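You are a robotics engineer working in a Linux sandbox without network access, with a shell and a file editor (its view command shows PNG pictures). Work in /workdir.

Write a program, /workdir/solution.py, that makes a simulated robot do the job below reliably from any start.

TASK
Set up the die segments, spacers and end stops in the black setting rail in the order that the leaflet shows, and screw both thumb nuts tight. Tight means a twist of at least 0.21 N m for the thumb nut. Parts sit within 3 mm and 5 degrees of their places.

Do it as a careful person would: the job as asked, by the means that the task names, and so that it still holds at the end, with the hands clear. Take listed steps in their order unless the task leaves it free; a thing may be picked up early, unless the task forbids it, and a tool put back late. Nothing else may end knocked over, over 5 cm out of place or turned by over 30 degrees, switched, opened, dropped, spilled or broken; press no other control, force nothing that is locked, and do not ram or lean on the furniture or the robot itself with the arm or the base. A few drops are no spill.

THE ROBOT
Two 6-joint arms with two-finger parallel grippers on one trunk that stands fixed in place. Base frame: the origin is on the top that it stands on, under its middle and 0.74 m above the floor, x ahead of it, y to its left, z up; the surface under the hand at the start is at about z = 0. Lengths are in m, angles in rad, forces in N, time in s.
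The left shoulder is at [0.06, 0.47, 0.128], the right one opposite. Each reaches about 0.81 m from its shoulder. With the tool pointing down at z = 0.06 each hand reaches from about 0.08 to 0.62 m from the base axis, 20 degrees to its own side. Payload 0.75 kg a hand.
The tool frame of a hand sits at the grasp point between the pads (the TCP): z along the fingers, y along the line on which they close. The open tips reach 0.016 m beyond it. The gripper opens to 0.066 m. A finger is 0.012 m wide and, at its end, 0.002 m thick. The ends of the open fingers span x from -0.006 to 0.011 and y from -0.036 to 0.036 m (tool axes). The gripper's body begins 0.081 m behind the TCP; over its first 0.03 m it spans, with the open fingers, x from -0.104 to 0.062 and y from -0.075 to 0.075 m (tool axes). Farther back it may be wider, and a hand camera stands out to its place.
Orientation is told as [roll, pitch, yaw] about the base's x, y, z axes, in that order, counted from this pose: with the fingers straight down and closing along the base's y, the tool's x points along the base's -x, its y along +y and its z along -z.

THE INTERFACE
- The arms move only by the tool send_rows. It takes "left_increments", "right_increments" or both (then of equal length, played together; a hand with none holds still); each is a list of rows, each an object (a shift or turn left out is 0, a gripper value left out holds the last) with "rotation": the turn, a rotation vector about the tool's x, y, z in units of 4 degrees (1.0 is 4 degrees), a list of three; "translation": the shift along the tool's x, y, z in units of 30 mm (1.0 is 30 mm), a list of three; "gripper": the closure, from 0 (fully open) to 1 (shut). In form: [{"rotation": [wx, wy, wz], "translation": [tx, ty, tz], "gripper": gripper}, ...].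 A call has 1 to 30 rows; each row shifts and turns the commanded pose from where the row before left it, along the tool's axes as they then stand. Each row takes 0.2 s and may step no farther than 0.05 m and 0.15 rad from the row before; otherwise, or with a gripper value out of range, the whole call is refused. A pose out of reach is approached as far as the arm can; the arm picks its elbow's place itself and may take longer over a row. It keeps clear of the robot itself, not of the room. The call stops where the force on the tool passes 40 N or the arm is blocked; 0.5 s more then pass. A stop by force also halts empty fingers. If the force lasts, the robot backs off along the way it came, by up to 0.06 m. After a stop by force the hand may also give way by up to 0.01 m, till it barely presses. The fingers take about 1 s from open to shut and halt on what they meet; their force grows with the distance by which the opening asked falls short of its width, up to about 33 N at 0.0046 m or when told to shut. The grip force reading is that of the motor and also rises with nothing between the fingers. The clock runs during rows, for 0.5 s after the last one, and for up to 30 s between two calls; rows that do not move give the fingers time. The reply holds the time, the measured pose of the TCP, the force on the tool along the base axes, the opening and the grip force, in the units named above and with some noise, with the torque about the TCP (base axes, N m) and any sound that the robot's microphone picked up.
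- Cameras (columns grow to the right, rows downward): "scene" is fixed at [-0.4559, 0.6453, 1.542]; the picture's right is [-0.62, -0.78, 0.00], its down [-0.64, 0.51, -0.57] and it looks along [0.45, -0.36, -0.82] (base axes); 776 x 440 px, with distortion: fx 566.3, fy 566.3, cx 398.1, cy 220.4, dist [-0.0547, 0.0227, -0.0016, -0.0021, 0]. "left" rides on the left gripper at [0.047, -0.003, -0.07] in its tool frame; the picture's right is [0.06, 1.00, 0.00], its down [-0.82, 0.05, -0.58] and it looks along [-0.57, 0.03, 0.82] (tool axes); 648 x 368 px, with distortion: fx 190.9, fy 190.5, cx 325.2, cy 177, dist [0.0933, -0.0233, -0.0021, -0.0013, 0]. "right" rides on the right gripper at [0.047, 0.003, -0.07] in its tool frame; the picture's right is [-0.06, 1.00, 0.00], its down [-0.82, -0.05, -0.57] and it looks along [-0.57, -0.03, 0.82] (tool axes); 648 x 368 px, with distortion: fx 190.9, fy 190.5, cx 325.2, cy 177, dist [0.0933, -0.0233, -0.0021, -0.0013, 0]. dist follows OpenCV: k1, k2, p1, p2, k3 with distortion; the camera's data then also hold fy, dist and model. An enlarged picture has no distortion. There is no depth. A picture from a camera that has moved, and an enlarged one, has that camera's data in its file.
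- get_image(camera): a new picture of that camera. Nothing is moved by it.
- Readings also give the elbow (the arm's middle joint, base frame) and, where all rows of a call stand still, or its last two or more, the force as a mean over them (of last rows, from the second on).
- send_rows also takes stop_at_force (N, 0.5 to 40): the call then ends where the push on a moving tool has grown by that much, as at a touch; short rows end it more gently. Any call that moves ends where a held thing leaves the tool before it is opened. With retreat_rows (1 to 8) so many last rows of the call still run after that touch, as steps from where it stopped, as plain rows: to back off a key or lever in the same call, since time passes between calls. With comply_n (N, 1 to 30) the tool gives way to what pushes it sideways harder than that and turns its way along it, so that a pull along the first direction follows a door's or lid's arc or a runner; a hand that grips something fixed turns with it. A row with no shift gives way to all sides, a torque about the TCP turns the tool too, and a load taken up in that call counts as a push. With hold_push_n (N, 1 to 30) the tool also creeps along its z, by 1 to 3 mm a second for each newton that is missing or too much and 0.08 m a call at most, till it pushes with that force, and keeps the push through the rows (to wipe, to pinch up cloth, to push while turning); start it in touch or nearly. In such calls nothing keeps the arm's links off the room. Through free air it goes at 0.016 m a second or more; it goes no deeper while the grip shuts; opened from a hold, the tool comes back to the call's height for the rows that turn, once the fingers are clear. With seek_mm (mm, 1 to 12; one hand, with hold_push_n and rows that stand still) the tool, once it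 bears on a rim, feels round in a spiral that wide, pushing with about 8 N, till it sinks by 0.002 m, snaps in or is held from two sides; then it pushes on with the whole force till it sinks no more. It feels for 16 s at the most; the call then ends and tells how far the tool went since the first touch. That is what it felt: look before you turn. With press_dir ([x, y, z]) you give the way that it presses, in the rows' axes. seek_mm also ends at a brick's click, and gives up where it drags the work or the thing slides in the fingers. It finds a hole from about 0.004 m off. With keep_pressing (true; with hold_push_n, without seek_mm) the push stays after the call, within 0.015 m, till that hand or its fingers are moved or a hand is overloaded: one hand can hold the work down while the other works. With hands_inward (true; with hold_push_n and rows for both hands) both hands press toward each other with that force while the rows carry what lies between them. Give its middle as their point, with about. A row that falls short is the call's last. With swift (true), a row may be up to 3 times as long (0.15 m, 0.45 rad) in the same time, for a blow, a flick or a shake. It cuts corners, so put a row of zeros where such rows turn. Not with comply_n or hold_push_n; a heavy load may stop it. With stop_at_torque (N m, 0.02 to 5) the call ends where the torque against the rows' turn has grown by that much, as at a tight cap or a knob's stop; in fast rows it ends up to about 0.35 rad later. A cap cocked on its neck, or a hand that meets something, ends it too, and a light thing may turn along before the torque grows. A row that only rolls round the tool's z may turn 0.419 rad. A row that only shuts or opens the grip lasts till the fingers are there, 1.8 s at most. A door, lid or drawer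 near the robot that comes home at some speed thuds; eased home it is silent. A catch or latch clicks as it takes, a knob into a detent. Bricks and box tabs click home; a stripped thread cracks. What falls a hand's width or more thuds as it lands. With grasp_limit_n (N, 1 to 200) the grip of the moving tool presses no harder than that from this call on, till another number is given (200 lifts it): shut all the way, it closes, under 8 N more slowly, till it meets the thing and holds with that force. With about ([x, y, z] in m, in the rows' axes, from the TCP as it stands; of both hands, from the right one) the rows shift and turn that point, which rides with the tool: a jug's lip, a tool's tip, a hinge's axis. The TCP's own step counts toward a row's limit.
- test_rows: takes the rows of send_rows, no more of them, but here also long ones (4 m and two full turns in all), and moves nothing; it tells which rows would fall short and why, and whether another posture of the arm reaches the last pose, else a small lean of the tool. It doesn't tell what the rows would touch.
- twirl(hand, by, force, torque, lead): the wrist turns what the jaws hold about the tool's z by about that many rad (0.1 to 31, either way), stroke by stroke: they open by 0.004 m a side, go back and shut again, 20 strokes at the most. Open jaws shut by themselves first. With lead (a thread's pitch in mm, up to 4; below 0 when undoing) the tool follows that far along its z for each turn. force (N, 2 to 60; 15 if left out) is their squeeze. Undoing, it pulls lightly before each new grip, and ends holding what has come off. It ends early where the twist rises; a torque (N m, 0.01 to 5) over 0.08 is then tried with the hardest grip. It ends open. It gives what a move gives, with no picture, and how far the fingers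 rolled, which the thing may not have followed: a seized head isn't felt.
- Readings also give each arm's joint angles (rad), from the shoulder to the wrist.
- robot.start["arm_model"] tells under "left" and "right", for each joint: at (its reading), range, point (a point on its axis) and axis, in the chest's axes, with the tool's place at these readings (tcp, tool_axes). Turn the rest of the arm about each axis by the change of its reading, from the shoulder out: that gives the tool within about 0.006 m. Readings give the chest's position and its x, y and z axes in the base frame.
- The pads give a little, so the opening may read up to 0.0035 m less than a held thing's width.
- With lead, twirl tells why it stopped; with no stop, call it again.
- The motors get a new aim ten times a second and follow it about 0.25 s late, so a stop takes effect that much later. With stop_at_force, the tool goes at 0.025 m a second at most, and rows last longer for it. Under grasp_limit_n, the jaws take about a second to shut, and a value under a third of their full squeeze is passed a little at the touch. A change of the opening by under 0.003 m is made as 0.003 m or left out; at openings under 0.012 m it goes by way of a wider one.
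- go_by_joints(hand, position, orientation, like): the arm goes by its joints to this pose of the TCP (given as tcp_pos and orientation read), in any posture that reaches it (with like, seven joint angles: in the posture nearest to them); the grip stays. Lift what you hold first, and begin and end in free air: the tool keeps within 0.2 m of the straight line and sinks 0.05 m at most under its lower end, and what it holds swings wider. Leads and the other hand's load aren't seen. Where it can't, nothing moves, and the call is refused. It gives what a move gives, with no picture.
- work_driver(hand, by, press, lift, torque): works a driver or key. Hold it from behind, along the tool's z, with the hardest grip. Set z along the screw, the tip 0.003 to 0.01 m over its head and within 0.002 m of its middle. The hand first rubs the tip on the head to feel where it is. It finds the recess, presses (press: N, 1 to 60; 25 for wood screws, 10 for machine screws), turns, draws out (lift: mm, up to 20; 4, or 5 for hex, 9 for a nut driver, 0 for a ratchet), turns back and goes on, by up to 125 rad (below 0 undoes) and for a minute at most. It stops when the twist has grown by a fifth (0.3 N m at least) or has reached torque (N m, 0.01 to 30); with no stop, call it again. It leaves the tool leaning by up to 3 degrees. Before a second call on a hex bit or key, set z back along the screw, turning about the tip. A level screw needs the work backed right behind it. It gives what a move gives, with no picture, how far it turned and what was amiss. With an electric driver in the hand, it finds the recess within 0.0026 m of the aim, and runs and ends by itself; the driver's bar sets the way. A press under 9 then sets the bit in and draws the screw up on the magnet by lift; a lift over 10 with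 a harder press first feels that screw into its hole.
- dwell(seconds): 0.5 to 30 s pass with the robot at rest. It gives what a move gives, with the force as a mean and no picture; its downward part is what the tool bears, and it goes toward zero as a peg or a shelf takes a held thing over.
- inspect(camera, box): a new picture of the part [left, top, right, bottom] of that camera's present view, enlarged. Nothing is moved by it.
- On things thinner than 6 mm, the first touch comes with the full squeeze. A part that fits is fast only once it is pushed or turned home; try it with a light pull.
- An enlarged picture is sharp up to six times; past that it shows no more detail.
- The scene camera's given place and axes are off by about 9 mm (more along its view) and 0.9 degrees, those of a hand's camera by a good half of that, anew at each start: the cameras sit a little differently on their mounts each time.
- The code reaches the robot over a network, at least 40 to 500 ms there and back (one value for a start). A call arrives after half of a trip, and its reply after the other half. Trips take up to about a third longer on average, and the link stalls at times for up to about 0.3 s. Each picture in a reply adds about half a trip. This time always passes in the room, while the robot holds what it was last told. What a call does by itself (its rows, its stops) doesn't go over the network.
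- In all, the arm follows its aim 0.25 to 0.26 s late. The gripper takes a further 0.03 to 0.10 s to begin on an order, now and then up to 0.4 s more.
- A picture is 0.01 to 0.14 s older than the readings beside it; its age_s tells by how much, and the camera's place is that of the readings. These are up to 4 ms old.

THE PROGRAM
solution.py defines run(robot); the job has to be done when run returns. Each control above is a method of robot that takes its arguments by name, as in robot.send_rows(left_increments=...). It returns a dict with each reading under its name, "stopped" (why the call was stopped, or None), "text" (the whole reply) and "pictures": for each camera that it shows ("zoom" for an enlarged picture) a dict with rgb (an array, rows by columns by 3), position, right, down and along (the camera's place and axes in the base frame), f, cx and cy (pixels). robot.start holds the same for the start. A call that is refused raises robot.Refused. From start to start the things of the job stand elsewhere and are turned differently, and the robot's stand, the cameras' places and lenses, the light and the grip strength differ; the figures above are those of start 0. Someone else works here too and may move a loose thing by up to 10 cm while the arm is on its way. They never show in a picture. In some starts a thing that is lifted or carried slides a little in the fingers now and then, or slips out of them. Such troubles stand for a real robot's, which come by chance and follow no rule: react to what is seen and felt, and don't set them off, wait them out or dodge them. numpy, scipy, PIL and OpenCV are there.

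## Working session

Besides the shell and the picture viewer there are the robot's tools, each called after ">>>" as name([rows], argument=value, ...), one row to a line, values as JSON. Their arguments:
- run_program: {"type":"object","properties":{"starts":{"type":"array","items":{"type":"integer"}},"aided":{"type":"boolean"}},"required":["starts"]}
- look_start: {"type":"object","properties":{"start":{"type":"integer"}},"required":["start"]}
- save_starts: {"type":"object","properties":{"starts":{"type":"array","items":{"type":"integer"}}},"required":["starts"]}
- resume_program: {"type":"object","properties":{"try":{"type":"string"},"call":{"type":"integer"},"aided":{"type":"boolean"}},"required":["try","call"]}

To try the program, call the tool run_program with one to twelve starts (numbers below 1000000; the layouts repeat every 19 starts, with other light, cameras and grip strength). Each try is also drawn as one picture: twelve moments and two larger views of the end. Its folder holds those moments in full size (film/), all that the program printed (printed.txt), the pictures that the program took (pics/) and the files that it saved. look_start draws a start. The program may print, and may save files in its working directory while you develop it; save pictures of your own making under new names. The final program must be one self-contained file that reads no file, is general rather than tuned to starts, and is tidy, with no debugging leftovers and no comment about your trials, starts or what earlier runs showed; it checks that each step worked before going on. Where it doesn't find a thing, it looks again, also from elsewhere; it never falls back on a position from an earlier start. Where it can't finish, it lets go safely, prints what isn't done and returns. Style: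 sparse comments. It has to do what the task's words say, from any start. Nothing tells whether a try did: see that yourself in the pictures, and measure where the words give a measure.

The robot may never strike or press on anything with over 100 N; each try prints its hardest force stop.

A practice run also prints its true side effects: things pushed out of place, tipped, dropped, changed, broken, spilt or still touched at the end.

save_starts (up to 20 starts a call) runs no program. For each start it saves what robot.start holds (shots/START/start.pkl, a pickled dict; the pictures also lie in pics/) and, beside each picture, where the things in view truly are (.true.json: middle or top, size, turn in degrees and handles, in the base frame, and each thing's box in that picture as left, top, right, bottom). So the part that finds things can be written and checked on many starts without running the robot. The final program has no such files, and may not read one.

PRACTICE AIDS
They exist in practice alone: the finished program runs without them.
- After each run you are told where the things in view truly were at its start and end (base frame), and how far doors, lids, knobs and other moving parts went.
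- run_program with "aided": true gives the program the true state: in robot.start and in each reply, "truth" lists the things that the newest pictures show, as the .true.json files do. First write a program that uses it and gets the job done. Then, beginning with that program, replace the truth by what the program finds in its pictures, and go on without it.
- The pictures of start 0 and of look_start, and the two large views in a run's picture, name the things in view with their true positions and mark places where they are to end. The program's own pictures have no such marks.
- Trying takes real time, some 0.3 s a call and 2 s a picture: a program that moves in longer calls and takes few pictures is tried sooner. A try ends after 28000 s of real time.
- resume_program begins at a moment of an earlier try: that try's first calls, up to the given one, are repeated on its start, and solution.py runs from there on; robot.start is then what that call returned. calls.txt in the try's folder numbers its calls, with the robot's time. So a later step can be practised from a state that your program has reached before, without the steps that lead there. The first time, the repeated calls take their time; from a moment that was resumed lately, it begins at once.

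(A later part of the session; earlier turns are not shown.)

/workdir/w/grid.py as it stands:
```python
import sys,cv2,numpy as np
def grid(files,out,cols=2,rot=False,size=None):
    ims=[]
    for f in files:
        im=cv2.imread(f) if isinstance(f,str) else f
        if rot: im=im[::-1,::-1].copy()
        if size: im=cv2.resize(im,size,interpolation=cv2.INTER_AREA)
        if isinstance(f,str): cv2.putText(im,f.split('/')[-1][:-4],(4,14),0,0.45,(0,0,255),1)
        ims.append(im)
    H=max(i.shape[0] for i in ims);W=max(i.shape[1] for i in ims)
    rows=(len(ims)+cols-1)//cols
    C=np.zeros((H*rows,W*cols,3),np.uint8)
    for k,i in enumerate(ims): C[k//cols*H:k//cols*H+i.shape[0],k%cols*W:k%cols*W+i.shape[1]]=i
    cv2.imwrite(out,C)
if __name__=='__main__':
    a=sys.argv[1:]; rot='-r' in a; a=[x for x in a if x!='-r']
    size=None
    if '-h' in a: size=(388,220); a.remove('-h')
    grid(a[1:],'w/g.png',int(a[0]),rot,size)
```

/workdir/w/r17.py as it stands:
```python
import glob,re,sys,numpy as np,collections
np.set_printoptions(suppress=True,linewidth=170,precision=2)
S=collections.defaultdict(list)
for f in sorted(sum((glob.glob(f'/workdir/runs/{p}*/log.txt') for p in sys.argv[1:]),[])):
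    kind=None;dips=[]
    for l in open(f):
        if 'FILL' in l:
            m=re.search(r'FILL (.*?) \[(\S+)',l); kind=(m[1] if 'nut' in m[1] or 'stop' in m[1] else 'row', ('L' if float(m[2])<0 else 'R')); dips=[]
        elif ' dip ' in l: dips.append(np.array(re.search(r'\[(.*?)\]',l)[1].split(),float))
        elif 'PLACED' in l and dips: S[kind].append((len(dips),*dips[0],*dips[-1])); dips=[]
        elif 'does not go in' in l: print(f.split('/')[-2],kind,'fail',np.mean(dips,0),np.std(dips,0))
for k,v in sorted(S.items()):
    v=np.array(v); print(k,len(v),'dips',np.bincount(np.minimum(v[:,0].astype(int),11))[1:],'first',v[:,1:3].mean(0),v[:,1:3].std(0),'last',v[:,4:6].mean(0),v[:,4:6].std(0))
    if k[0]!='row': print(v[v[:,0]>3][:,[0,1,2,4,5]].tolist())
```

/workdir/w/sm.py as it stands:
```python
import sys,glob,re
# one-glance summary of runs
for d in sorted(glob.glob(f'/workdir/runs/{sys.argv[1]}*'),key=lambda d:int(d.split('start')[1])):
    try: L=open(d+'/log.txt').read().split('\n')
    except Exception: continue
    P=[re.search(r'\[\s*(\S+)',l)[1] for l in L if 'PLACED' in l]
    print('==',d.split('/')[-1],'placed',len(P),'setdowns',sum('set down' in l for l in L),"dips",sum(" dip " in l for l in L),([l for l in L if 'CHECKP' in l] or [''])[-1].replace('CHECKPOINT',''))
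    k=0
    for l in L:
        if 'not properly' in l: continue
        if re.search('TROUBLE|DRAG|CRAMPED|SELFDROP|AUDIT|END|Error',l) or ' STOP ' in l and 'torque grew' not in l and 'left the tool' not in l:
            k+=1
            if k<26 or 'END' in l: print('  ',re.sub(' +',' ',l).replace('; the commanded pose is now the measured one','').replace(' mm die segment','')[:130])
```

>>> run_program(starts=[308,309,310,311,312,313,314,315], aided=true)

```text
start 308: the program ran to its end; ended at 99 s after 65 calls; force stops 0; side effects: none; picture: runs/044_start308/film.png
truly, at the start (base frame, m): end stop middle [0.317, 0.412, 0.047], turned -90.0 degrees; long yellow die segment middle [0.41, 0.519, 0.031], turned 28.0 degrees; short yellow die segment middle [0.317, 0.349, 0.044], turned -90.0 degrees; middle yellow die segment middle [0.238, 0.409, 0.031], turned 94.0 degrees; spacer block middle [0.207, 0.173, 0.022], turned 128.0 degrees; middle blue die segment middle [0.413, 0.021, 0.031], turned -82.0 degrees; long blue die segment middle [0.467, 0.488, 0.031], turned 79.0 degrees; short blue die segment middle [0.402, 0.371, 0.044], turned -90.0 degrees; spacer block middle [0.36, -0.349, 0.026], turned 90.0 degrees; short green die segment middle [0.318, -0.408, 0.044], turned -90.0 degrees; middle green die segment middle [0.435, -0.168, 0.031], turned -166.0 degrees; long green die segment middle [0.237, -0.217, 0.031], turned 21.0 degrees; end stop middle [0.318, -0.472, 0.047], turned -90.0 degrees; thumb nut middle [0.29, -0.051, 0.009], turned 55.0 degrees; thumb nut middle [0.51, -0.399, 0.009], turned 13.0 degrees; longest yellow die segment middle [0.402, 0.302, 0.044], turned -90.0 degrees
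truly, at the end (base frame, m): end stop middle [0.317, 0.412, 0.047], turned -90.0 degrees; long yellow die segment middle [0.41, 0.519, 0.031], turned 28.0 degrees; short yellow die segment middle [0.317, 0.349, 0.044], turned -90.0 degrees; middle yellow die segment middle [0.238, 0.409, 0.031], turned 94.0 degrees; spacer block middle [0.207, 0.173, 0.022], turned 128.0 degrees; middle blue die segment middle [0.413, 0.021, 0.031], turned -82.0 degrees; long blue die segment middle [0.467, 0.488, 0.031], turned 79.0 degrees; short blue die segment middle [0.402, 0.371, 0.044], turned -90.0 degrees; spacer block middle [0.36, -0.349, 0.026], turned 90.0 degrees; short green die segment middle [0.318, -0.408, 0.044], turned -90.0 degrees; middle green die segment middle [0.435, -0.168, 0.031], turned -166.0 degrees; long green die segment middle [0.237, -0.217, 0.031], turned 21.0 degrees; end stop middle [0.318, -0.472, 0.047], turned -90.0 degrees; thumb nut middle [0.29, -0.051, 0.009], turned 55.0 degrees; thumb nut middle [0.51, -0.399, 0.009], turned 13.0 degrees; longest green die segment middle [0.403, -0.46, 0.044], turned -90.0 degrees

start 309: the program ran to its end; ended at 1003 s after 647 calls; force stops 0; side effects: none; picture: runs/044_start309/film.png
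truly, at the start (base frame, m): end stop middle [0.318, 0.412, 0.047], turned -90.0 degrees; long yellow die segment middle [0.177, -0.002, 0.031], turned 145.0 degrees; short yellow die segment middle [0.317, 0.349, 0.044], turned -90.0 degrees; middle yellow die segment middle [0.228, 0.348, 0.031], turned 12.0 degrees; spacer block middle [0.27, 0.315, 0.022], turned 167.0 degrees; middle blue die segment middle [0.438, -0.062, 0.031], turned -95.0 degrees; long blue die segment middle [0.176, 0.113, 0.031], turned -133.0 degrees; short blue die segment middle [0.402, 0.371, 0.044], turned -90.0 degrees; spacer block middle [0.245, -0.372, 0.022], turned -30.0 degrees; short green die segment middle [0.317, -0.408, 0.044], turned -90.0 degrees; middle green die segment middle [0.266, -0.277, 0.031], turned 130.0 degrees; long green die segment middle [0.453, 0.009, 0.031], turned 29.0 degrees; end stop middle [0.318, -0.472, 0.047], turned -90.0 degrees; thumb nut middle [0.299, -0.08, 0.009], turned 75.0 degrees; thumb nut middle [0.276, -0.15, 0.009], turned 146.0 degrees; longest blue die segment middle [0.403, -0.337, 0.044], turned -90.0 degrees
truly, at the end (base frame, m): end stop middle [0.36, 0.13, 0.047], turned -90.0 degrees; long yellow die segment middle [0.36, 0.092, 0.044], turned 90.0 degrees; short yellow die segment middle [0.36, 0.064, 0.044], turned -90.0 degrees; middle yellow die segment middle [0.36, 0.044, 0.044], turned -90.0 degrees; spacer block middle [0.36, 0.02, 0.035], turned -90.0 degrees; middle blue die segment middle [0.36, -0.002, 0.044], turned -90.0 degrees; long blue die segment middle [0.36, -0.035, 0.044], turned -90.0 degrees; short blue die segment middle [0.36, -0.062, 0.044], turned -90.0 degrees; spacer block middle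 [0.36, -0.081, 0.035], turned -90.0 degrees; short green die segment middle [0.36, -0.099, 0.044], turned -90.0 degrees; middle green die segment middle [0.36, -0.119, 0.044], turned 90.0 degrees; long green die segment middle [0.36, -0.152, 0.044], turned 90.0 degrees; end stop middle [0.36, -0.19, 0.047], turned -90.0 degrees; thumb nut middle [0.36, 0.13, 0.083], turned 66.0 degrees; thumb nut middle [0.36, -0.19, 0.083], turned 157.0 degrees; longest green die segment middle [0.403, -0.46, 0.044], turned -90.0 degrees

start 310: the program ran to its end; ended at 1062 s after 705 calls; force stops 0; side effects: none; picture: runs/044_start310/film.png
truly, at the start (base frame, m): end stop middle [0.318, 0.512, 0.047], turned -90.0 degrees; long yellow die segment middle [0.266, 0.001, 0.031], turned -26.0 degrees; short yellow die segment middle [0.317, 0.449, 0.044], turned -90.0 degrees; middle yellow die segment middle [0.279, 0.105, 0.031], turned 35.0 degrees; spacer block middle [0.321, 0.215, 0.022], turned -89.0 degrees; middle blue die segment middle [0.437, -0.09, 0.031], turned 134.0 degrees; long blue die segment middle [0.473, 0.314, 0.031], turned -56.0 degrees; short blue die segment middle [0.402, 0.471, 0.044], turned -90.0 degrees; spacer block middle [0.474, 0.015, 0.022], turned -33.0 degrees; short green die segment middle [0.317, -0.308, 0.044], turned -90.0 degrees; middle green die segment middle [0.198, -0.103, 0.031], turned 22.0 degrees; long green die segment middle [0.257, -0.332, 0.031], turned 149.0 degrees; end stop middle [0.318, -0.372, 0.047], turned -90.0 degrees; thumb nut middle [0.196, 0.115, 0.009], turned -92.0 degrees; thumb nut middle [0.434, 0.116, 0.009], turned -101.0 degrees; longest blue die segment middle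 [0.403, -0.237, 0.044], turned -90.0 degrees
truly, at the end (base frame, m): end stop middle [0.36, 0.229, 0.047], turned 90.0 degrees; long yellow die segment middle [0.36, 0.191, 0.044], turned -90.0 degrees; short yellow die segment middle [0.36, 0.164, 0.044], turned -90.0 degrees; middle yellow die segment middle [0.36, 0.144, 0.044], turned 90.0 degrees; spacer block middle [0.36, 0.02, 0.035], turned -90.0 degrees; middle blue die segment middle [0.36, 0.098, 0.044], turned 89.0 degrees; long blue die segment middle [0.36, 0.066, 0.044], turned -90.0 degrees; short blue die segment middle [0.36, 0.037, 0.044], turned 90.0 degrees; spacer block middle [0.36, 0.121, 0.035], turned 90.0 degrees; short green die segment middle [0.36, 0.002, 0.044], turned -90.0 degrees; middle green die segment middle [0.36, -0.018, 0.044], turned 90.0 degrees; long green die segment middle [0.36, -0.051, 0.044], turned -90.0 degrees; end stop middle [0.36, -0.09, 0.047], turned -90.0 degrees; thumb nut middle [0.36, -0.09, 0.083], turned -99.0 degrees; thumb nut middle [0.36, 0.23, 0.083], turned -174.0 degrees; longest yellow die segment middle [0.402, 0.402, 0.044], turned -90.0 degrees

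start 311: the program ran to its end; ended at 1227 s after 721 calls; force stops 0; side effects: none; picture: runs/044_start311/film.png
truly, at the start (base frame, m): end stop middle [0.318, 0.412, 0.047], turned -90.0 degrees; long yellow die segment middle [0.173, 0.169, 0.031], turned -94.0 degrees; short yellow die segment middle [0.317, 0.349, 0.044], turned -90.0 degrees; middle yellow die segment middle [0.28, 0.477, 0.031], turned -81.0 degrees; spacer block middle [0.476, 0.408, 0.022], turned 40.0 degrees; middle blue die segment middle [0.194, -0.108, 0.031], turned -177.0 degrees; long blue die segment middle [0.472, 0.028, 0.031], turned -179.0 degrees; short blue die segment middle [0.402, 0.371, 0.044], turned -90.0 degrees; spacer block middle [0.276, -0.232, 0.022], turned 97.0 degrees; short green die segment middle [0.317, -0.408, 0.044], turned -90.0 degrees; middle green die segment middle [0.195, -0.16, 0.031], turned 104.0 degrees; long green die segment middle [0.477, -0.107, 0.031], turned -51.0 degrees; end stop middle [0.318, -0.472, 0.047], turned -90.0 degrees; thumb nut middle [0.472, -0.042, 0.009], turned 33.0 degrees; thumb nut middle [0.285, 0.008, 0.009], turned -27.0 degrees; longest yellow die segment middle [0.402, 0.302, 0.044], turned -90.0 degrees
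truly, at the end (base frame, m): end stop middle [0.36, 0.13, 0.047], turned -90.0 degrees; long yellow die segment middle [0.36, 0.092, 0.044], turned -90.0 degrees; short yellow die segment middle [0.36, 0.065, 0.044], turned 90.0 degrees; middle yellow die segment middle [0.36, 0.045, 0.044], turned -90.0 degrees; spacer block middle [0.36, 0.022, 0.035], turned -90.0 degrees; middle blue die segment middle [0.36, -0.001, 0.044], turned 90.0 degrees; long blue die segment middle [0.36, -0.035, 0.044], turned 90.0 degrees; short blue die segment middle [0.36, -0.063, 0.044], turned 90.0 degrees; spacer block middle [0.36, -0.081, 0.035], turned 90.0 degrees; short green die segment middle [0.36, -0.098, 0.044], turned 90.0 degrees; middle green die segment middle [0.36, -0.119, 0.044], turned 90.0 degrees; long green die segment middle [0.36, -0.151, 0.044], turned 90.0 degrees; end stop middle [0.36, -0.19, 0.047], turned 90.0 degrees; thumb nut middle [0.36, -0.19, 0.083], turned -131.0 degrees; thumb nut middle [0.36, 0.13, 0.083], turned -85.0 degrees; longest green die segment middle [0.403, -0.46, 0.044], turned -90.0 degrees

start 312: the program ran to its end; ended at 1034 s after 609 calls; force stops 0; side effects: none; picture: runs/044_start312/film.png
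truly, at the start (base frame, m): end stop middle [0.318, 0.412, 0.047], turned -90.0 degrees; long yellow die segment middle [0.26, -0.085, 0.031], turned -109.0 degrees; short yellow die segment middle [0.317, 0.349, 0.044], turned -90.0 degrees; middle yellow die segment middle [0.314, 0.495, 0.031], turned 139.0 degrees; spacer block middle [0.356, 0.295, 0.028], turned 3.0 degrees; middle blue die segment middle [0.241, -0.284, 0.031], turned -6.0 degrees; long blue die segment middle [0.252, 0.286, 0.031], turned 12.0 degrees; short blue die segment middle [0.402, 0.371, 0.044], turned -90.0 degrees; spacer block middle [0.235, -0.215, 0.022], turned 151.0 degrees; short green die segment middle [0.317, -0.408, 0.044], turned -90.0 degrees; middle green die segment middle [0.171, -0.158, 0.031], turned -122.0 degrees; long green die segment middle [0.471, -0.038, 0.031], turned -147.0 degrees; end stop middle [0.318, -0.472, 0.047], turned -90.0 degrees; thumb nut middle [0.119, 0.111, 0.009], turned -54.0 degrees; thumb nut middle [0.2, -0.359, 0.009], turned 28.0 degrees; longest yellow die segment middle [0.402, 0.302, 0.044], turned -90.0 degrees
truly, at the end (base frame, m): end stop middle [0.36, 0.13, 0.047], turned -90.0 degrees; long yellow die segment middle [0.36, 0.091, 0.044], turned 90.0 degrees; short yellow die segment middle [0.36, 0.064, 0.044], turned -90.0 degrees; middle yellow die segment middle [0.36, 0.044, 0.044], turned 90.0 degrees; spacer block middle [0.36, 0.021, 0.035], turned -90.0 degrees; middle blue die segment middle [0.36, -0.002, 0.044], turned -90.0 degrees; long blue die segment middle [0.36, -0.035, 0.044], turned -90.0 degrees; short blue die segment middle [0.36, -0.062, 0.044], turned 90.0 degrees; spacer block middle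 [0.36, -0.08, 0.035], turned -90.0 degrees; short green die segment middle [0.36, -0.099, 0.044], turned -90.0 degrees; middle green die segment middle [0.36, -0.12, 0.044], turned -90.0 degrees; long green die segment middle [0.36, -0.152, 0.044], turned -90.0 degrees; end stop middle [0.36, -0.19, 0.047], turned 90.0 degrees; thumb nut middle [0.36, 0.13, 0.083], turned -9.0 degrees; thumb nut middle [0.36, -0.19, 0.083], turned 141.0 degrees; longest green die segment middle [0.403, -0.46, 0.044], turned -90.0 degrees

start 313: the program ran to its end; ended at 1495 s after 788 calls; force stops 0; side effects: none; picture: runs/044_start313/film.png
truly, at the start (base frame, m): end stop middle [0.317, 0.412, 0.047], turned -90.0 degrees; long yellow die segment middle [0.233, 0.391, 0.031], turned -91.0 degrees; short yellow die segment middle [0.317, 0.349, 0.044], turned -90.0 degrees; middle yellow die segment middle [0.489, 0.172, 0.031], turned -8.0 degrees; spacer block middle [0.4, 0.121, 0.022], turned -95.0 degrees; middle blue die segment middle [0.251, -0.317, 0.031], turned -147.0 degrees; long blue die segment middle [0.455, 0.502, 0.031], turned 80.0 degrees; short blue die segment middle [0.402, 0.371, 0.044], turned -90.0 degrees; spacer block middle [0.446, -0.365, 0.022], turned -155.0 degrees; short green die segment middle [0.318, -0.408, 0.044], turned -90.0 degrees; middle green die segment middle [0.446, -0.262, 0.031], turned -12.0 degrees; long green die segment middle [0.427, -0.185, 0.031], turned -162.0 degrees; end stop middle [0.318, -0.472, 0.047], turned -90.0 degrees; thumb nut middle [0.187, -0.061, 0.009], turned 177.0 degrees; thumb nut middle [0.119, -0.29, 0.009], turned 102.0 degrees; longest yellow die segment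 middle [0.402, 0.302, 0.044], turned -90.0 degrees
truly, at the end (base frame, m): end stop middle [0.36, 0.13, 0.047], turned 90.0 degrees; long yellow die segment middle [0.36, 0.092, 0.044], turned -90.0 degrees; short yellow die segment middle [0.36, 0.064, 0.044], turned 90.0 degrees; middle yellow die segment middle [0.36, 0.044, 0.044], turned -90.0 degrees; spacer block middle [0.36, 0.021, 0.035], turned 90.0 degrees; middle blue die segment middle [0.36, -0.001, 0.044], turned 90.0 degrees; long blue die segment middle [0.36, -0.034, 0.044], turned 90.0 degrees; short blue die segment middle [0.36, -0.062, 0.044], turned -90.0 degrees; spacer block middle [0.36, -0.08, 0.035], turned -90.0 degrees; short green die segment middle [0.36, -0.097, 0.044], turned -90.0 degrees; middle green die segment middle [0.36, -0.118, 0.044], turned -90.0 degrees; long green die segment middle [0.36, -0.15, 0.044], turned 90.0 degrees; end stop middle [0.36, -0.19, 0.047], turned 90.0 degrees; thumb nut middle [0.36, 0.13, 0.083], turned 126.0 degrees; thumb nut middle [0.36, -0.19, 0.083], turned 83.0 degrees; longest green die segment middle [0.403, -0.46, 0.044], turned -90.0 degrees

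start 314: the program ran to its end; ended at 2519 s after 1985 calls; force stops 0; side effects: none; picture: runs/044_start314/film.png
truly, at the start (base frame, m): end stop middle [0.268, 0.462, 0.047], turned -90.0 degrees; long yellow die segment middle [0.265, 0.168, 0.031], turned 180.0 degrees; short yellow die segment middle [0.267, 0.399, 0.044], turned -90.0 degrees; middle yellow die segment middle [0.156, 0.256, 0.031], turned -14.0 degrees; spacer block middle [0.302, 0.52, 0.022], turned 48.0 degrees; middle blue die segment middle [0.116, -0.139, 0.031], turned 31.0 degrees; long blue die segment middle [0.377, -0.015, 0.031], turned 10.0 degrees; short blue die segment middle [0.353, 0.421, 0.044], turned -90.0 degrees; spacer block middle [0.137, -0.214, 0.022], turned 49.0 degrees; short green die segment middle [0.267, -0.358, 0.044], turned -90.0 degrees; middle green die segment middle [0.168, -0.152, 0.031], turned 27.0 degrees; long green die segment middle [0.413, -0.078, 0.013], turned -95.0 degrees; end stop middle [0.268, -0.422, 0.047], turned -90.0 degrees; thumb nut middle [0.171, 0.098, 0.009], turned -23.0 degrees; thumb nut middle [0.377, 0.173, 0.009], turned 16.0 degrees; longest blue die segment middle [0.353, -0.287, 0.044], turned -90.0 degrees
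truly, at the end (base frame, m): end stop middle [0.31, 0.18, 0.047], turned 90.0 degrees; long yellow die segment middle [0.266, 0.168, 0.031], turned 180.0 degrees; short yellow die segment middle [0.267, 0.399, 0.044], turned -90.0 degrees; middle yellow die segment middle [0.156, 0.255, 0.031], turned -15.0 degrees; spacer block middle [0.302, 0.52, 0.022], turned 48.0 degrees; middle blue die segment middle [0.116, -0.139, 0.031], turned 31.0 degrees; long blue die segment middle [0.377, -0.015, 0.031], turned 10.0 degrees; short blue die segment middle [0.353, 0.421, 0.044], turned -90.0 degrees; spacer block middle [0.137, -0.214, 0.022], turned 49.0 degrees; short green die segment middle [0.267, -0.358, 0.044], turned -90.0 degrees; middle green die segment middle [0.168, -0.152, 0.031], turned 27.0 degrees; long green die segment middle [0.413, -0.078, 0.013], turned -95.0 degrees; end stop middle [0.268, -0.422, 0.047], turned -90.0 degrees; thumb nut middle [0.171, 0.098, 0.009], turned -23.0 degrees; thumb nut middle [0.183, 0.167, 0.009], turned 158.0 degrees; longest green die segment middle [0.353, -0.41, 0.044], turned -90.0 degrees

start 315: the program ran to its end; ended at 973 s after 642 calls; force stops 0; side effects: none; picture: runs/044_start315/film.png
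truly, at the start (base frame, m): end stop middle [0.318, 0.412, 0.047], turned -90.0 degrees; long yellow die segment middle [0.419, 0.061, 0.031], turned 71.0 degrees; short yellow die segment middle [0.317, 0.349, 0.044], turned -90.0 degrees; middle yellow die segment middle [0.501, 0.43, 0.031], turned 150.0 degrees; spacer block middle [0.288, 0.173, 0.022], turned 101.0 degrees; middle blue die segment middle [0.476, -0.314, 0.031], turned -78.0 degrees; long blue die segment middle [0.452, -0.042, 0.031], turned 2.0 degrees; short blue die segment middle [0.402, 0.371, 0.044], turned -90.0 degrees; spacer block middle [0.454, -0.448, 0.022], turned 38.0 degrees; short green die segment middle [0.317, -0.408, 0.044], turned -90.0 degrees; middle green die segment middle [0.267, -0.507, 0.031], turned 1.0 degrees; long green die segment middle [0.241, -0.226, 0.031], turned 101.0 degrees; end stop middle [0.318, -0.472, 0.047], turned -90.0 degrees; thumb nut middle [0.215, -0.11, 0.009], turned 134.0 degrees; thumb nut middle [0.283, -0.06, 0.009], turned 118.0 degrees; longest blue die segment middle [0.403, -0.337, 0.044], turned -90.0 degrees
truly, at the end (base frame, m): end stop middle [0.36, 0.13, 0.047], turned -90.0 degrees; long yellow die segment middle [0.36, 0.092, 0.044], turned 91.0 degrees; short yellow die segment middle [0.36, 0.064, 0.044], turned -90.0 degrees; middle yellow die segment middle [0.36, 0.044, 0.044], turned 90.0 degrees; spacer block middle [0.36, 0.021, 0.035], turned -90.0 degrees; middle blue die segment middle [0.36, -0.001, 0.044], turned 90.0 degrees; long blue die segment middle [0.36, -0.034, 0.044], turned 89.0 degrees; short blue die segment middle [0.36, -0.062, 0.044], turned 90.0 degrees; spacer block middle [0.36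, -0.081, 0.035], turned 90.0 degrees; short green die segment middle [0.36, -0.098, 0.044], turned -90.0 degrees; middle green die segment middle [0.36, -0.118, 0.044], turned 90.0 degrees; long green die segment middle [0.36, -0.151, 0.044], turned 90.0 degrees; end stop middle [0.36, -0.19, 0.047], turned -89.0 degrees; thumb nut middle [0.36, -0.19, 0.083], turned 17.0 degrees; thumb nut middle [0.36, 0.13, 0.083], turned 123.0 degrees; longest green die segment middle [0.403, -0.46, 0.044], turned -90.0 degrees
```

```bash
cd /workdir; python3 w/sm.py 044; python3 w/r17.py 044
```

```text
== 044_start308 placed 0 setdowns 0 dips 0   65    98  real 121 cpu 27
    39 60 TROUBLE the setting rail was not found
    52 80 TROUBLE the setting rail was not found
    65 98 TROUBLE the setting rail was not found
   TypeError: unsupported operand type(s) for -: 'float' and 'NoneType'
== 044_start309 placed 17 setdowns 1 dips 36  646   997  real 840 cpu 80
    523 808 AUDIT [-0.4 0.3 0.3 -0.3 -0.8 1.1 0.6 0.4 -0.4 0.7 0.7 0.3 -0. 282.5 -40.5]
    646 997 AUDIT [-0.6 0.2 0.2 -0.5 -0.9 1. 0.8 0.4 -0.4 0.8 0.7 0.3 0.2 0.2 0.2]
    647 1002 END []
== 044_start310 placed 16 setdowns 2 dips 54  704  1056  real 900 cpu 87
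    84 168 TROUBLE the thumb nut is not where it was
    554 822 AUDIT [0.5 -0. 0.3 -0.1 -0.8 -0.3 -1. -0.7 -0.2 0.1 -0.1 0.6 0.2 282.8 -205.2]
    704 1056 AUDIT [0.2 0. 0.4 -0.1 -0.9 -0.5 -1. -0.9 -0.1 0.2 -0. -0.3 -0.9 0.1 -0.3]
    705 1062 END []
== 044_start311 placed 16 setdowns 1 dips 58  720  1221  real 1040 cpu 84
    540 900 AUDIT [-0.2 0.3 -0.8 -0.3 -1.3 -1.4 -0.9 -1.9 -1.4 0.3 -0.2 0.4 -0.1 282.5 -148.7]
    691 1173 AUDIT [-0.3 0.1 -0.9 -0.5 -1.5 -1.7 -1. -2. -1.4 0.2 -0.1 0.2 -0.1 0.9 0.1]
    720 1221 AUDIT [-0.5 -0.2 -0.9 -0.7 -1.7 -1.6 -1.6 0.5 -0.3 0. -0.2 -0. -0.3 0.8 0.]
    721 1227 END []
== 044_start312 placed 15 setdowns 0 dips 33  608  1029  real 831 cpu 75
    484 808 AUDIT [-0.5 -0.1 0.5 0.4 -0.6 -0.3 0.2 -0.2 -1. -0.6 0.5 0.5 0.6 282.4 169.7]
    608 1029 AUDIT [-0.5 -0. 0.6 0.5 -0.5 -0.1 0.5 -0.1 -0.6 -0.7 0.7 0.8 0.7 0.4 -0.2]
    609 1034 END []
== 044_start313 placed 16 setdowns 5 dips 32  787  1488  real 1186 cpu 110
    65 163 TROUBLE the left arm: stopped in row 7 (left hand): the held thing left the tool
    256 534 picking left cost 4.77 grip z [-0. -0.9 0.3] y [-1. 0. 0.] CRAMPED [0. 2.2 15.8]
    662 1247 AUDIT [0.4 0.2 0.7 0.3 -0.2 -0.3 0.1 -0.4 -0.1 -0.4 -0.8 -0.7 -1.2 282.3 100.6]
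    787 1488 AUDIT [0.3 0.1 0.5 0.2 -0.3 -0.4 -0. -0.3 -0.3 -0.7 -0.8 -0.7 -1.4 0.7 -0.1]
    788 1494 END []
== 044_start314 placed 8 setdowns 1 dips 670 1970  2485  real 2401 cpu 257
    413 535 TROUBLE the thumb nut is not where it was
    460 597 TROUBLE the thumb nut is not where it was
    625 823 TROUBLE the thumb nut does not go in
    628 832 STOP send_rows stopped in row 20 (left hand): the force on the tool changed by as much as was asked; the commanded pose n
    763 990 TROUBLE the thumb nut is not where it was
    807 1083 TROUBLE the thumb nut is not where it was
    842 1132 TROUBLE the thumb nut is not where it was
    858 1158 TROUBLE the thumb nut is not where it was
   1032 1355 TROUBLE the thumb nut does not go in
   1202 1557 TROUBLE the thumb nut does not go in
   1205 1567 STOP send_rows stopped in row 23 (left hand): the force on the tool changed by as much as was asked; the commanded pose 
   1374 1761 TROUBLE the thumb nut does not go in
   1530 1952 TROUBLE the thumb nut does not go in
   1533 1960 STOP send_rows stopped in row 17 (left hand): the force on the tool changed by as much as was asked; the commanded pose 
   1638 2086 TROUBLE the thumb nut is not on its stud
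   1800 2280 TROUBLE the thumb nut does not go in
   1803 2288 STOP send_rows stopped in row 17 (left hand): the force on the tool changed by as much as was asked; the commanded pose 
   1970 2485 TROUBLE the thumb nut does not go in
   1984 2512 TROUBLE no more headway is made
   1985 2519 END ['thumb nut', 'yellow 40', 'yellow 15', 'yellow 25', 'spacer', 'blue 25', 'blue 40', 'blue 15', 'spacer', 'green 15'
== 044_start315 placed 16 setdowns 0 dips 34  641   967  real 827 cpu 76
    509 768 AUDIT [-0.4 -0. -0.1 -0.1 0. -0.7 -0.4 -0.6 -0.4 0.8 -0.1 0.1 -0.8 282.3 -80.2]
    641 967 AUDIT [-0.3 0. 0.1 0.1 0. -0.9 -0.6 -0.7 -0.8 -0.1 -0.1 -0.4 -0.6 0.5 0.1]
    642 973 END []
044_start314 ('thumb nut', 'L') fail [1.11 0.64 0.35] [0.53 0.57 0.75]
044_start314 ('thumb nut', 'L') fail [0.99 0.36 0.54] [0.56 0.54 0.6 ]
044_start314 ('thumb nut', 'L') fail [1.28 0.51 0.73] [0.62 0.59 0.48]
044_start314 ('thumb nut', 'L') fail [1.28 0.3  0.77] [0.65 0.58 0.35]
044_start314 ('thumb nut', 'L') fail [1.2  0.35 0.07] [0.68 0.55 0.8 ]
044_start314 ('thumb nut', 'L') fail [0.87 0.58 0.19] [0.67 0.72 0.99]
044_start314 ('thumb nut', 'L') fail [1.39 0.54 0.94] [0.51 0.5  0.29]
('end stop', 'L') 12 dips [1 1 6 0 0 0 0 0 0 0 4] first [0.27 0.28] [1.15 0.72] last [-0.55  0.05] [1.63 0.74]
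[[40.0, 0.9, 0.7, -2.6, 0.4], [14.0, 1.3, 0.2, -0.7, 1.1], [18.0, 0.3, 0.7, -1.9, -0.4], [20.0, 1.3, 0.4, -3.5, -1.1]]
('end stop', 'R') 6 dips [0 4 1 0 1] first [0.52 0.4 ] [0.48 0.65] last [-0.43  0.57] [0.6  0.23]
[[5.0, 1.5, 1.1, -1.0, 0.4]]
('row', 'L') 30 dips [ 2 22  3  2  0  0  0  0  1] first [-0.14  0.2 ] [0.82 0.73] last [-0.22 -0.01] [0.75 0.8 ]
('row', 'R') 36 dips [ 2 23 10  1] first [-0.01  0.16] [0.97 0.73] last [-0.23 -0.11] [0.85 0.62]
('thumb nut', 'L') 8 dips [0 3 1 0 1 0 1 0 0 0 2] first [0.85 0.05] [0.82 0.32] last [ 0.17 -0.31] [0.96 0.63]
[[19.0, -0.4, -0.1, 0.5, -0.2], [19.0, -0.2, 0.1, 0.9, -0.4], [5.0, 1.8, 0.6, -1.2, -1.0], [7.0, 2.2, 0.1, -1.7, -1.0]]
('thumb nut', 'R') 6 dips [0 5 1] first [-0.33 -0.1 ] [0.58 0.22] last [-0.08  0.08] [0.37 0.39]
[]
```

```bash
cd /workdir && cat w/src/g_cal.py; grep -n "def find_rail" -A45 w/src/d_find.py; head -32 runs/044_start308/log.txt | cut -c1-220
```

```text
# ---------------------------------------------------------------- calibration

# Hand poses of the left arm, in the robot's axes: x from the rail, y, z, and roll, pitch, yaw in degrees.
SURVEY = [(-60, 70, 190, -10, -25, -10), (-10, 110, 180, -15, 10, -100), (-150, 90, 180, 0, 15, -70),
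          (-130, 230, 150, 10, -20, 15), (20, 230, 190, 0, -15, 40), (-110, 330, 200, -15, 10, 50),
          (-20, 300, 140, 10, 20, -110), (50, 380, 200, 15, 10, -150), (40, 520, 180, -10, -15, -95),
          (-80, 500, 220, 0, 0, -25)]
PARK = (-40, 590, 230, 0, 0, -10)


def station(arm, rail_x, x, y, z, roll, pitch, yaw):
    """Joint angles for a pose given for the left arm in the robot's axes, mirrored for the right."""
    s = arm.sign
    T = pose((max(rail_x + x, 170), s * y, z), turn(s * roll * DEG, pitch * DEG, s * yaw * DEG) @ DOWN)
    while (q := unchain(inv(arm.shoulder) @ T))[2] < 0.6:
        T = pose(10 * unit(arm.shoulder[:3, 3] - T[:3, 3]) * (1, 1, 0)) @ T
    return q


def finger_photo(arm):
    return arm.photo(at(arm.tool, (0, 0, 12)), 30)


def find_rail(arm):
    """Puts the arm's base roughly into the rail's frame; gives the views that it took of the fingers."""
    finger_views = []
    for x, y in ((280, 190), (220, 240), (340, 240), (260, 320)):
        arm.swing(station(arm, 0, x, y, 285, 0, 0, 0))
        finger_views.append(finger_photo(arm))
        arm.find_fingers(finger_views)
        view = arm.photo()
        view.screens = view.screens[:1]
        fit = max((fit_fixture(view, T, 0.04) for T in fixture_guesses(view)), key=lambda fit: fit.support)
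        if fit.support > 0.4 and fit.count > 300:
            heading = np.arctan2(fit.T[1, 0], fit.T[0, 0])
            level = turn(z=heading)
            rail = pose((view.eye - level @ at(inv(fit.T), view.eye)) * (1, 1, 0), level)
            arm.cal.rebase(inv(rail) @ arm.shoulder)
            arm.register(view)
            view.screens = view.screens[:1]
            arm.cal.add(view, fit_fixture(view, inv(rail) @ fit.T, 0.012))
            arm.cal.solve()
            return view, finger_views
    raise Failed("the setting rail was not found")


def calibrate(arm):
    """Looks over the arm's half of the table, refining its calibration; gives the views."""
    view, finger_views = find_rail(arm)
    views = [view]
    for number, place in enumerate(SURVEY):
        arm.swing(station(arm, (arm.shoulder @ inv(arm.cal.base))[0, 3], *place))
        views.append(arm.photo())
        views[-1].screens = views[-1].screens[:2]
        fit = fit_fixture(views[-1], np.eye(4), 0.06 if len(arm.cal.sightings) < 4 else 0.024)
        if fit.support > 0.35 and fit.count > 150:
            arm.cal.add(views[-1], fit)
            arm.cal.solve()
        if number in (2, 5):
            finger_views.append(finger_photo(arm))
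    if arm.find_fingers(finger_views) < 0.4 or (arm.cal.solve() < 8).sum() < 6:
        raise Failed(f"the {arm.side} arm could not be calibrated")
    arm.park = station(arm, (arm.shoulder @ inv(arm.cal.base))[0, 3], *PARK)
    arm.swing(arm.park)
    return views


  39    60 TROUBLE the setting rail was not found
  52    80 TROUBLE the setting rail was not found
  65    98 TROUBLE the setting rail was not found
  65    98 CHECKPOINT real 121 cpu 27
  65    98 Traceback (most recent call last):
  File "solution.py", line 2127, in run
    succeeds(job.work,1); succeeds(job.wind_up,3)
    ~~~~~~~~^^^^^^^^^^^^
  File "solution.py", line 2036, in succeeds
    step()
    ~~~~^^
  File "solution.py", line 2019, in work
    self.search(self.survey())
                ~~~~~~~~~~~^^
  File "solution.py", line 1541, in survey
    self.park(arm.other)
    ~~~~~~~~~^^^^^^^^^^^
  File "solution.py", line 1486, in park
    if np.abs(arm.q - arm.park).max() > 0.1:
              ~~~~~~^~~~~~~~~~
TypeError: unsupported operand type(s) for -: 'float' and 'NoneType'
```

```bash
cd /workdir && grep -v identify runs/044_start314/log.txt | head -46 | cut -c1-200; cat w/vv.py
```

```text
  53    86   stock 17 missing ['yellow 40 mm die segment'] strangers [(array([-150.6, -43.9, 33.9]), 1901.4583718381805), (array([-155.3, 180. , 50.5]), 61.00657096042512), (array([-180.3, -19.7, 38.5
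  63   133   stock 18 missing [] strangers [(array([-153.2, 180.2, 51.3]), 90.72735260368793), (array([-411.3, -44.7, 34.1]), 40.4698520938071), (array([285.7, 10.3, 39.4]), 46.52962467211126)]
  63   133 CHECKPOINT real 285 cpu 84
  63   133 FILL end stop [-159.8 0. 20.] from [-442.1 -42.8 47.6] up [-0. 0. 1.]
  63   133   picking left cost 1.40 grip z [0. 0. -1.] y [0. 1. 0.]
  68   150     refit end stop n 201 sup 0.94 moved [-1.4 0.3 -0.4] [-0.2 0. 0.9] at [-443.5 -42.5 47.2]
  68   150     settle [0.7 1.1 -4.2] [0.2 0.2 0.6] [-6.4 9.8 8.4 3.1 -21.2 -19.] [-0.3 0.8 3.8]
  69   150     settle [0.9 0.3 0.2] [0.1 0.1 0.2] [-7.6 -0.2 -0.6 2.8 -0.9 -11.4] [-0.4 1.4 4.]
  70   152     settle [-1.5 1.3 -0.7] [0.1 0.2 0.3] [4.8 5.1 -1. 3.9 -5.6 -2.2] [-0.8 0.1 4.5]
  71   153     settle [-1.1 0.1 -0.6] [-0.3 0. -0.] [5.3 5.1 -1.7 0.5 1. 5.1] [-3.4 -0.3 1.]
  72   154     settle [-1. 0.4 0.4] [0.1 0.1 0.] [4.4 -1.1 -0.9 1.2 0.5 3.7] [-4.7 -0.9 -0.6]
  73   155   gripped 25.60 26.00
  75   157     held end stop n 216 sup 0.98 moved [1.4 0.1 -1.1] [-0.1 0.3 -0.1] at [-443.3 -44.3 139.2]
  75   157   to [-159.8 0. 20.] [0. 0. 1.] True
  78   162     held end stop n 210 sup 0.96 moved [0. -0.1 0.1] [0.3 0.2 -0.1] at [-160.5 1.7 130.]
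  78   162     settle [1.8 -2.1 -1.] [-0.4 -0.7 -0.5] [1. -2.8 6.8 -13.6 -9.1 12.6] [-0.9 -1.4 2.5]
  79   163     settle [0.6 -0.4 0.3] [0. -0.2 -0.] [-1. -1.4 0.7 -1.3 -1.7 0.1] [4.4 -6.3 -0.6]
  80   163     settle [-0.9 0.9 -2.9] [-0.1 -0. -0.1] [4.5 2.8 6.3 -1.8 -8.6 6.] [0.2 0.5 1.5]
  81   164     settle [-0. 0.1 -0.7] [-0.1 -0. 0.1] [1.1 1.1 0.8 -1.3 -1.6 -0.7] [-0.6 -0.8 3.1]
  82   166     dip [0.9 0.7 1.8] [0. 0. -2.] [-1. -1.5 12.1]
  83   167     dip [1.2 0.9 1.9] [-0.5 -0.4 -2.2] [4.1 -5.8 11.1]
  84   168     dip [1.9 0.9 1.3] [-1.2 -1. -2.6] [1.6 -3.9 14.5]
  85   170     dip [1.8 0.9 1.2] [-2.4 -1.5 -3.7] [1.5 -5.5 12.7]
  86   171     dip [1.2 0.7 1.5] [-3. -2. -3.8] [6.5 -10.4 16.4]
  87   173     dip [0.9 0.6 1.5] [-3. -2.5 -3.5] [3.5 -5. 9.5]
  88   175     dip [0.7 0.5 1.5] [-3. -2.8 -3.5] [4.9 -7.5 13.3]
  90   175     held end stop n 211 sup 0.96 moved [0.5 0.1 -0.5] [-0.1 3.3 -0.2] at [-160.4 -1.1 121.8]
  91   176     settle [0.4 0.1 -2.5] [-0.1 0. 0.2] [0.8 4.8 2.7 -1.8 -6. -2.5] [6.2 -6.6 -0.9]
  92   177     settle [-0.5 0.2 1.1] [0.1 0.2 -0.1] [-0.8 -0.9 -2.6 3.3 5. 0.3] [-0.9 1.7 3.5]
  93   178     dip [1.3 0.6 1.7] [0. 0. -2.] [-1.3 0.2 11.3]
  94   180     dip [1.3 0.8 1.7] [-0.8 -0.3 -2.3] [0.4 -2.6 8.1]
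  95   181     dip [1.3 0.9 1.9] [-1.6 -0.8 -2.8] [3. -5. 11.3]
  96   183     dip [1.3 0.9 1.9] [-2.3 -1.3 -3.1] [4.2 -8. 10.9]
  97   184     dip [0.7 0.8 1.7] [-3. -1.9 -3.1] [4.5 -7.4 10.5]
  98   186     dip [0.5 0.8 1.6] [-3. -2.4 -3.3] [5.4 -8.6 14.8]
 100   187     held end stop n 211 sup 0.93 moved [0.1 0. -0.1] [-0.1 0.6 -0.1] at [-159.2 0.3 125.3]
 101   188     settle [0.1 -1.7 -3.6] [-0.1 0. -0.1] [-2.9 1.8 10.5 -1.3 -10.5 -1.1] [2.1 -2.2 1.8]
 102   188     settle [-1.1 1.3 0.3] [0.1 -0.2 -0.1] [5.5 -3.2 3. -1.9 -3.2 8.6] [0.3 0.4 2.]
 103   189     settle [0.1 -0.6 0.9] [0.1 0.2 -0.] [-3.8 -1.4 -1.2 4. 3.1 -5.] [5. -6.5 -2.2]
 104   190     dip [0.3 1.6 1.5] [0. 0. -2.] [1.1 -2.3 16.1]
 105   192     dip [0.4 1.8 1.5] [-0.2 -1. -2.5] [3.5 -2.7 13.9]
 106   193     dip [0.6 1.8 1.5] [-0.4 -2.1 -3.] [5.2 -4.3 13.1]
 107   195     dip [0.6 1.8 1.5] [-0.7 -3. -3.5] [6.1 -4.3 15.5]
 108   196     dip [0.5 1.7 1.4] [-1.1 -3. -3.5] [6.2 -5.4 16.9]
 109   198     dip [0.6 1.6 1.4] [-1.4 -3. -3.6] [7.4 -6.5 17.6]
 110   199     dip [0.2 1.2 1.3] [-1.7 -3. -3.6] [0.8 -1. 11.8]
# show stored views: vv.py RUN cols n...
exec(open('/workdir/w/lib.py').read())
import subprocess
R='/workdir/runs/'+sys.argv[1]+'/'; ims=[]
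for n in sys.argv[3:]:
    o=glob.glob(R+f'o{int(n):04}_*.jpg')
    im=cv2.imread(o[0]) if o else overlay(load_view(R+f'v{int(n):04}.pk'),[])
    cv2.imwrite(f'/tmp/{n}.png',im); ims.append(f'/tmp/{n}.png')
subprocess.run(['python3','/workdir/w/grid.py',sys.argv[2]]+ims)
```

```bash
cd /workdir && cat w/lib.py; grep -n "def fixture_guesses" -A48 w/src/*.py | cut -d- -f3- ; grep -n "^class Fit" -A75 w/src/c_vision.py | cut -d- -f2-; awk '$1>=26 && $1<=40' runs/044_start308/calls.log | cut -c1-60; python3 w/vv.py 044_start308 2 30 33 36 39
```

```text
import glob,pickle,sys,time
sys.path.insert(0,'/workdir/w')
from grid import grid
for _f in sorted(glob.glob('/workdir/w/src/*.py')):
    exec(compile(open(_f).read(),_f,'exec'))
np.set_printoptions(suppress=True,linewidth=170,precision=2)
cv2.setNumThreads(1)
def unpack(d,valid):
    v=View.__new__(View)
    v.rgb=cv2.imdecode(d['rgb'],1); v.f=d['f']; v.centre=d['centre']; v.size=d['size']; v.valid=valid if d['wide'] else None
    v.T=d['T']; v.q=d['q']; v.table=d['table']
    S={'upper arm':UPPER_LINK,'forearm':LOWER_LINK,'palm':PALM}
    v.screens=[Body(S[n] if n in S else make_fingers(d.get('opening',66)),T,m) for n,T,m in d['screens']]
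    return v
LEN={'short':15,'middle':25,'long':40,'longest':60}
def shape_of(name):
    w=name.split()
    if w[0] in LEN: return DIES[w[1],LEN[w[0]]]
    return {'spacer':SPACER,'end':STOP,'thumb':NUT}.get(w[0])
def load(s):
    f=sorted(glob.glob(f'/workdir/runs/*_start{s}/survey.pkl'))[-1]
    D=pickle.load(open(f,'rb'))
    D['wide']=[[unpack(d,D['valid']) for d in l] for l in D['wide']]
    D['zoom']=[unpack(d,D['valid']) for d in D['zoom']]
    D['things']=[(shape_of(t['name']),at(D['W'],np.array(t['centre'])*1000),t) for t in D['truth'] if shape_of(t['name'])]
    return D
def draw(v,bodies,col=(0,255,255),im=None,gamma=0.7,others=()):
    if im is None: im=(255*(v.rgb[...,::-1]/255.)**gamma).astype(np.uint8).copy()
    for b in bodies:
        p,uv,n=edge_points(v,b,[o for o in others if o is not b],3)
        for u in uv: im[int(round(u[1])),int(round(u[0]))]=col
    return im
exec(compile(open('/workdir/w/dev.py').read(),'/workdir/w/dev.py','exec'))
w/src/c_vision.py:173:def fixture_guesses(view):
    """Likely poses of the rail, from matching its and the racks' footprint in a plan view."""
    cell = 5.0
    xs, ys = np.arange(-100, 800, cell), np.arange(-800, 800, cell)
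    plan = lattice(xs, ys, [20.0])
    pixels = lattice(np.arange(view.size[1]), np.arange(view.size[0]))[:, ::-1]
    rays = at(view.T, 300 * np.c_[(pixels - view.centre) / view.f, np.ones(len(pixels))])
    clutter = np.where(paints(view.rgb, view.table)["table"], -1, 1) * view.sees(rays).reshape(view.size[::-1])
    templates = []
    for yaw in np.arange(-120, -59, 3) * DEG:
        x, y, _ = np.abs(lattice(np.arange(-64, 65), np.arange(-100, 101), [0]) * cell @ turn(z=yaw)).T
        gap = np.minimum(np.maximum(x - 190, y - 26), np.maximum(abs(x - 345) - 125, y - 68))
        weight = ((gap < 0) * 2.0 - (gap < 30)) * np.where(x < 230, 2, 1)
        templates.append((yaw, weight.reshape(129, 201).astype(np.float32)))
    guesses = []
    for tilt in lattice(*[np.arange(-6, 7, 3) * DEG] * 2, [0]):
        error = nudge(np.eye(4), np.r_[0, 0, 0, tilt], view.eye)
        top = pick(clutter.astype(np.float32), view.project(at(error, plan)).reshape(len(xs), len(ys), 2))
        matches = []
        for yaw, template in templates:
            _, score, _, (j, i) = cv2.minMaxLoc(cv2.matchTemplate(top, template, cv2.TM_CCORR))
            matches.append((score, error @ pose((xs[i + 64], ys[j + 100], 0), turn(z=yaw))))
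        guesses.append(max(matches, key=lambda match: match[0]))
    return [T for _, T in sorted(guesses, key=lambda guess: -guess[0])[:6]]


def fit_fixture(view, T, wobble):
    """Fits rail and racks in a view whose direction may be off by the wobble."""
    turns = lattice(*[spread(-wobble, wobble, 0.012)] * 3)
    moves = np.array([nudge(np.eye(4), np.r_[0, 0, 0, w], view.eye) for w in turns])
    T = best_poses(Body(FIXTURE, T), moves, [view], 1.5)[0]
    return Fit(FIXTURE, T, [view], (), [15] * 3 + [0.1] * 3, (10, 7, 4, 2, 1), view.eye)


91:class Fit(Body):
    """A shape's pose refined on the edges in some views.

    slack holds the pose's expected error (three shifts and three turns about the pivot, along
    the given axes), reaches the shrinking search widths in mm."""

    def __init__(self, shape, T, views, others, slack, reaches, pivot=None, axes=np.eye(3)):
        super().__init__(shape, T)
        pivot = self.middle if pivot is None else pivot
        anchor = at(inv(T), pivot)
        frame = np.kron(np.eye(2), axes)
        prior = frame @ np.diag(np.array(slack, float) ** -2) @ frame.T
        tones = [view.tones() for view in views]
        self.count, self.support, self.information = 0, 0.0, np.zeros((6, 6))
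        for reach in reaches:
            found = [self._search(view, tone, others, reach) for view, tone in zip(views, tones)]
            found = [entry for entry in found if entry]
            for softness in np.geomspace(0.6, 0.25, 4) if found else ():
                centre = at(self.T, anchor)
                rows, misses, weights, hits = map(np.concatenate, zip(*(
                    self._linearise(centre, softness, *entry) for entry in found)))
                self.information = rows.T @ (rows * weights[:, None])
                pull = rows.T @ (weights * misses) + prior @ np.r_[centre - pivot, rotvec(self.T @ inv(T))]
                self.T = nudge(self.T, -np.linalg.solve(self.information + prior, pull), centre)
                self.count, self.support = len(hits), hits.mean()

    def _search(self, view, tones, others, reach):
        points, uv, normals = edge_points(view, self, others, 5 if view.valid is not None else 8)
        if len(points) < 4:
            return None
        width = int(np.clip(np.ceil(reach * view.f / np.median(norm(points - view.eye))), 2, 40))
        return view, at(inv(self.T), points), uv, normals, width, *edges_across(tones, uv, normals, width)

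    def _linearise(self, centre, softness, view, local, uv, normals, width, offsets, strengths):
        points = at(self.T, local)
        misses = ((view.project(points) - uv) * normals).sum(1)[:, None] - offsets
        nearest = np.arange(len(uv)), np.abs(misses).argmin(1)
        misses, strengths = misses[nearest], strengths[nearest]
        seen = (points - view.eye) @ view.T[:3, :3]
        slopes = np.c_[normals, -(normals * seen[:, :2]).sum(1) / seen[:, 2]] * view.f / seen[:, 2:]
        slopes = slopes @ view.T[:3, :3].T
        scale = max(softness * width, 0.5)
        weights = np.minimum(strengths / 12, 1) / (1 + (misses / scale) ** 2) ** 2 / (2 * scale) ** 2
        hits = (np.abs(misses) < np.maximum(0.7, 0.3 * view.f / seen[:, 2])) * np.clip(strengths / 6, 0, 1)
        return np.c_[slopes, np.cross(points - centre, slopes)], misses, weights, hits


def best_poses(body, moves, views, blur, count=1):
    """The body's poses after those of the rigid moves that lay its edges best on the views'."""
    score = np.zeros(len(moves))
    for view in views:
        points, _, normals = edge_points(view, body, (), 12)
        if len(points) < 4:
            continue
        tones = view.tones(blur)
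        gx, gy = cv2.Sobel(tones, -1, 1, 0) / 8, cv2.Sobel(tones, -1, 0, 1) / 8
        field = np.dstack([(gx * gx - gy * gy).mean(2), (2 * gx * gy).mean(2)])
        field /= (gx * gx + gy * gy).mean(2)[..., None] + 30 / blur ** 2
        wanted = np.c_[normals[:, 0] ** 2 - normals[:, 1] ** 2, 2 * normals.prod(1)]
        for i in range(0, len(moves), 500):
            some = moves[i:i + 500]
            moved = points @ some[:, :3, :3].transpose(0, 2, 1) + some[:, None, :3, 3]
            score[i:i + 500] += (pick(field, view.project(moved)) * wanted).sum((1, 2))
    return [moves[i] @ body.T for i in np.argsort(-score)[:count]]


def paints(rgb, table):
    """Masks of the pixels' paints, judged against the table's colour."""
    r, g, b = np.moveaxis((rgb.astype(np.float32) + 2) / table * np.float32([1, 0.86, 0.66]), -1, 0)
    top = np.maximum(np.maximum(r, g), b)
    masks = {
        "table": (r > 0.5) & (abs(g / r - 0.86) < 0.07) & (abs(b / r - 0.65) < 0.11),
        "yellow": (r > 0.25) & (g > 0.58 * r) & (g < 1.02 * r) & (b < 0.58 * g),
        "orange": (r > 0.3) & (g <= 0.58 * r) & (b < 0.5 * r),
        "green": (g > 0.12) & (g > 1.1 * r) & (g > 1.25 * b),
        "blue": (b > 0.15) & (b > 1.35 * r) & (b > 1.3 * g),
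26 42.0 left get_image [-536.65, -73.12, 223.5] q [0.1364, -
27 44.4 left send_rows [-623.24, -36.52, 231.81] q [0.4229, 
28 47.8 right send_rows [278.8, -189.6, 281.4] q [0.9171, 0.
29 47.8 right inspect [278.8, -189.6, 281.4] q [0.9171, 0.00
30 47.8 right get_image [284.61, -194.78, 278.66] q [0.9171,
31 51.6 right send_rows [227.68, -245.51, 277.88] q [0.9681,
32 51.6 right inspect [227.68, -245.51, 277.88] q [0.9681, -
33 51.6 right get_image [227.69, -245.53, 277.82] q [0.9681,
34 55.8 right send_rows [347.59, -245.52, 283.39] q [0.6921,
35 55.8 right inspect [347.59, -245.52, 283.39] q [0.6921, 0
36 55.8 right get_image [347.58, -245.53, 283.4] q [0.6921, 
37 59.9 right send_rows [267.01, -326.62, 283.53] q [0.6498,
38 59.9 right inspect [267.01, -326.62, 283.53] q [0.6498, -
39 59.9 right get_image [267.0, -326.63, 283.55] q [0.6498, 
40 65.1 right send_rows [304.1, -596.77, 231.65] q [-0.4764,
```

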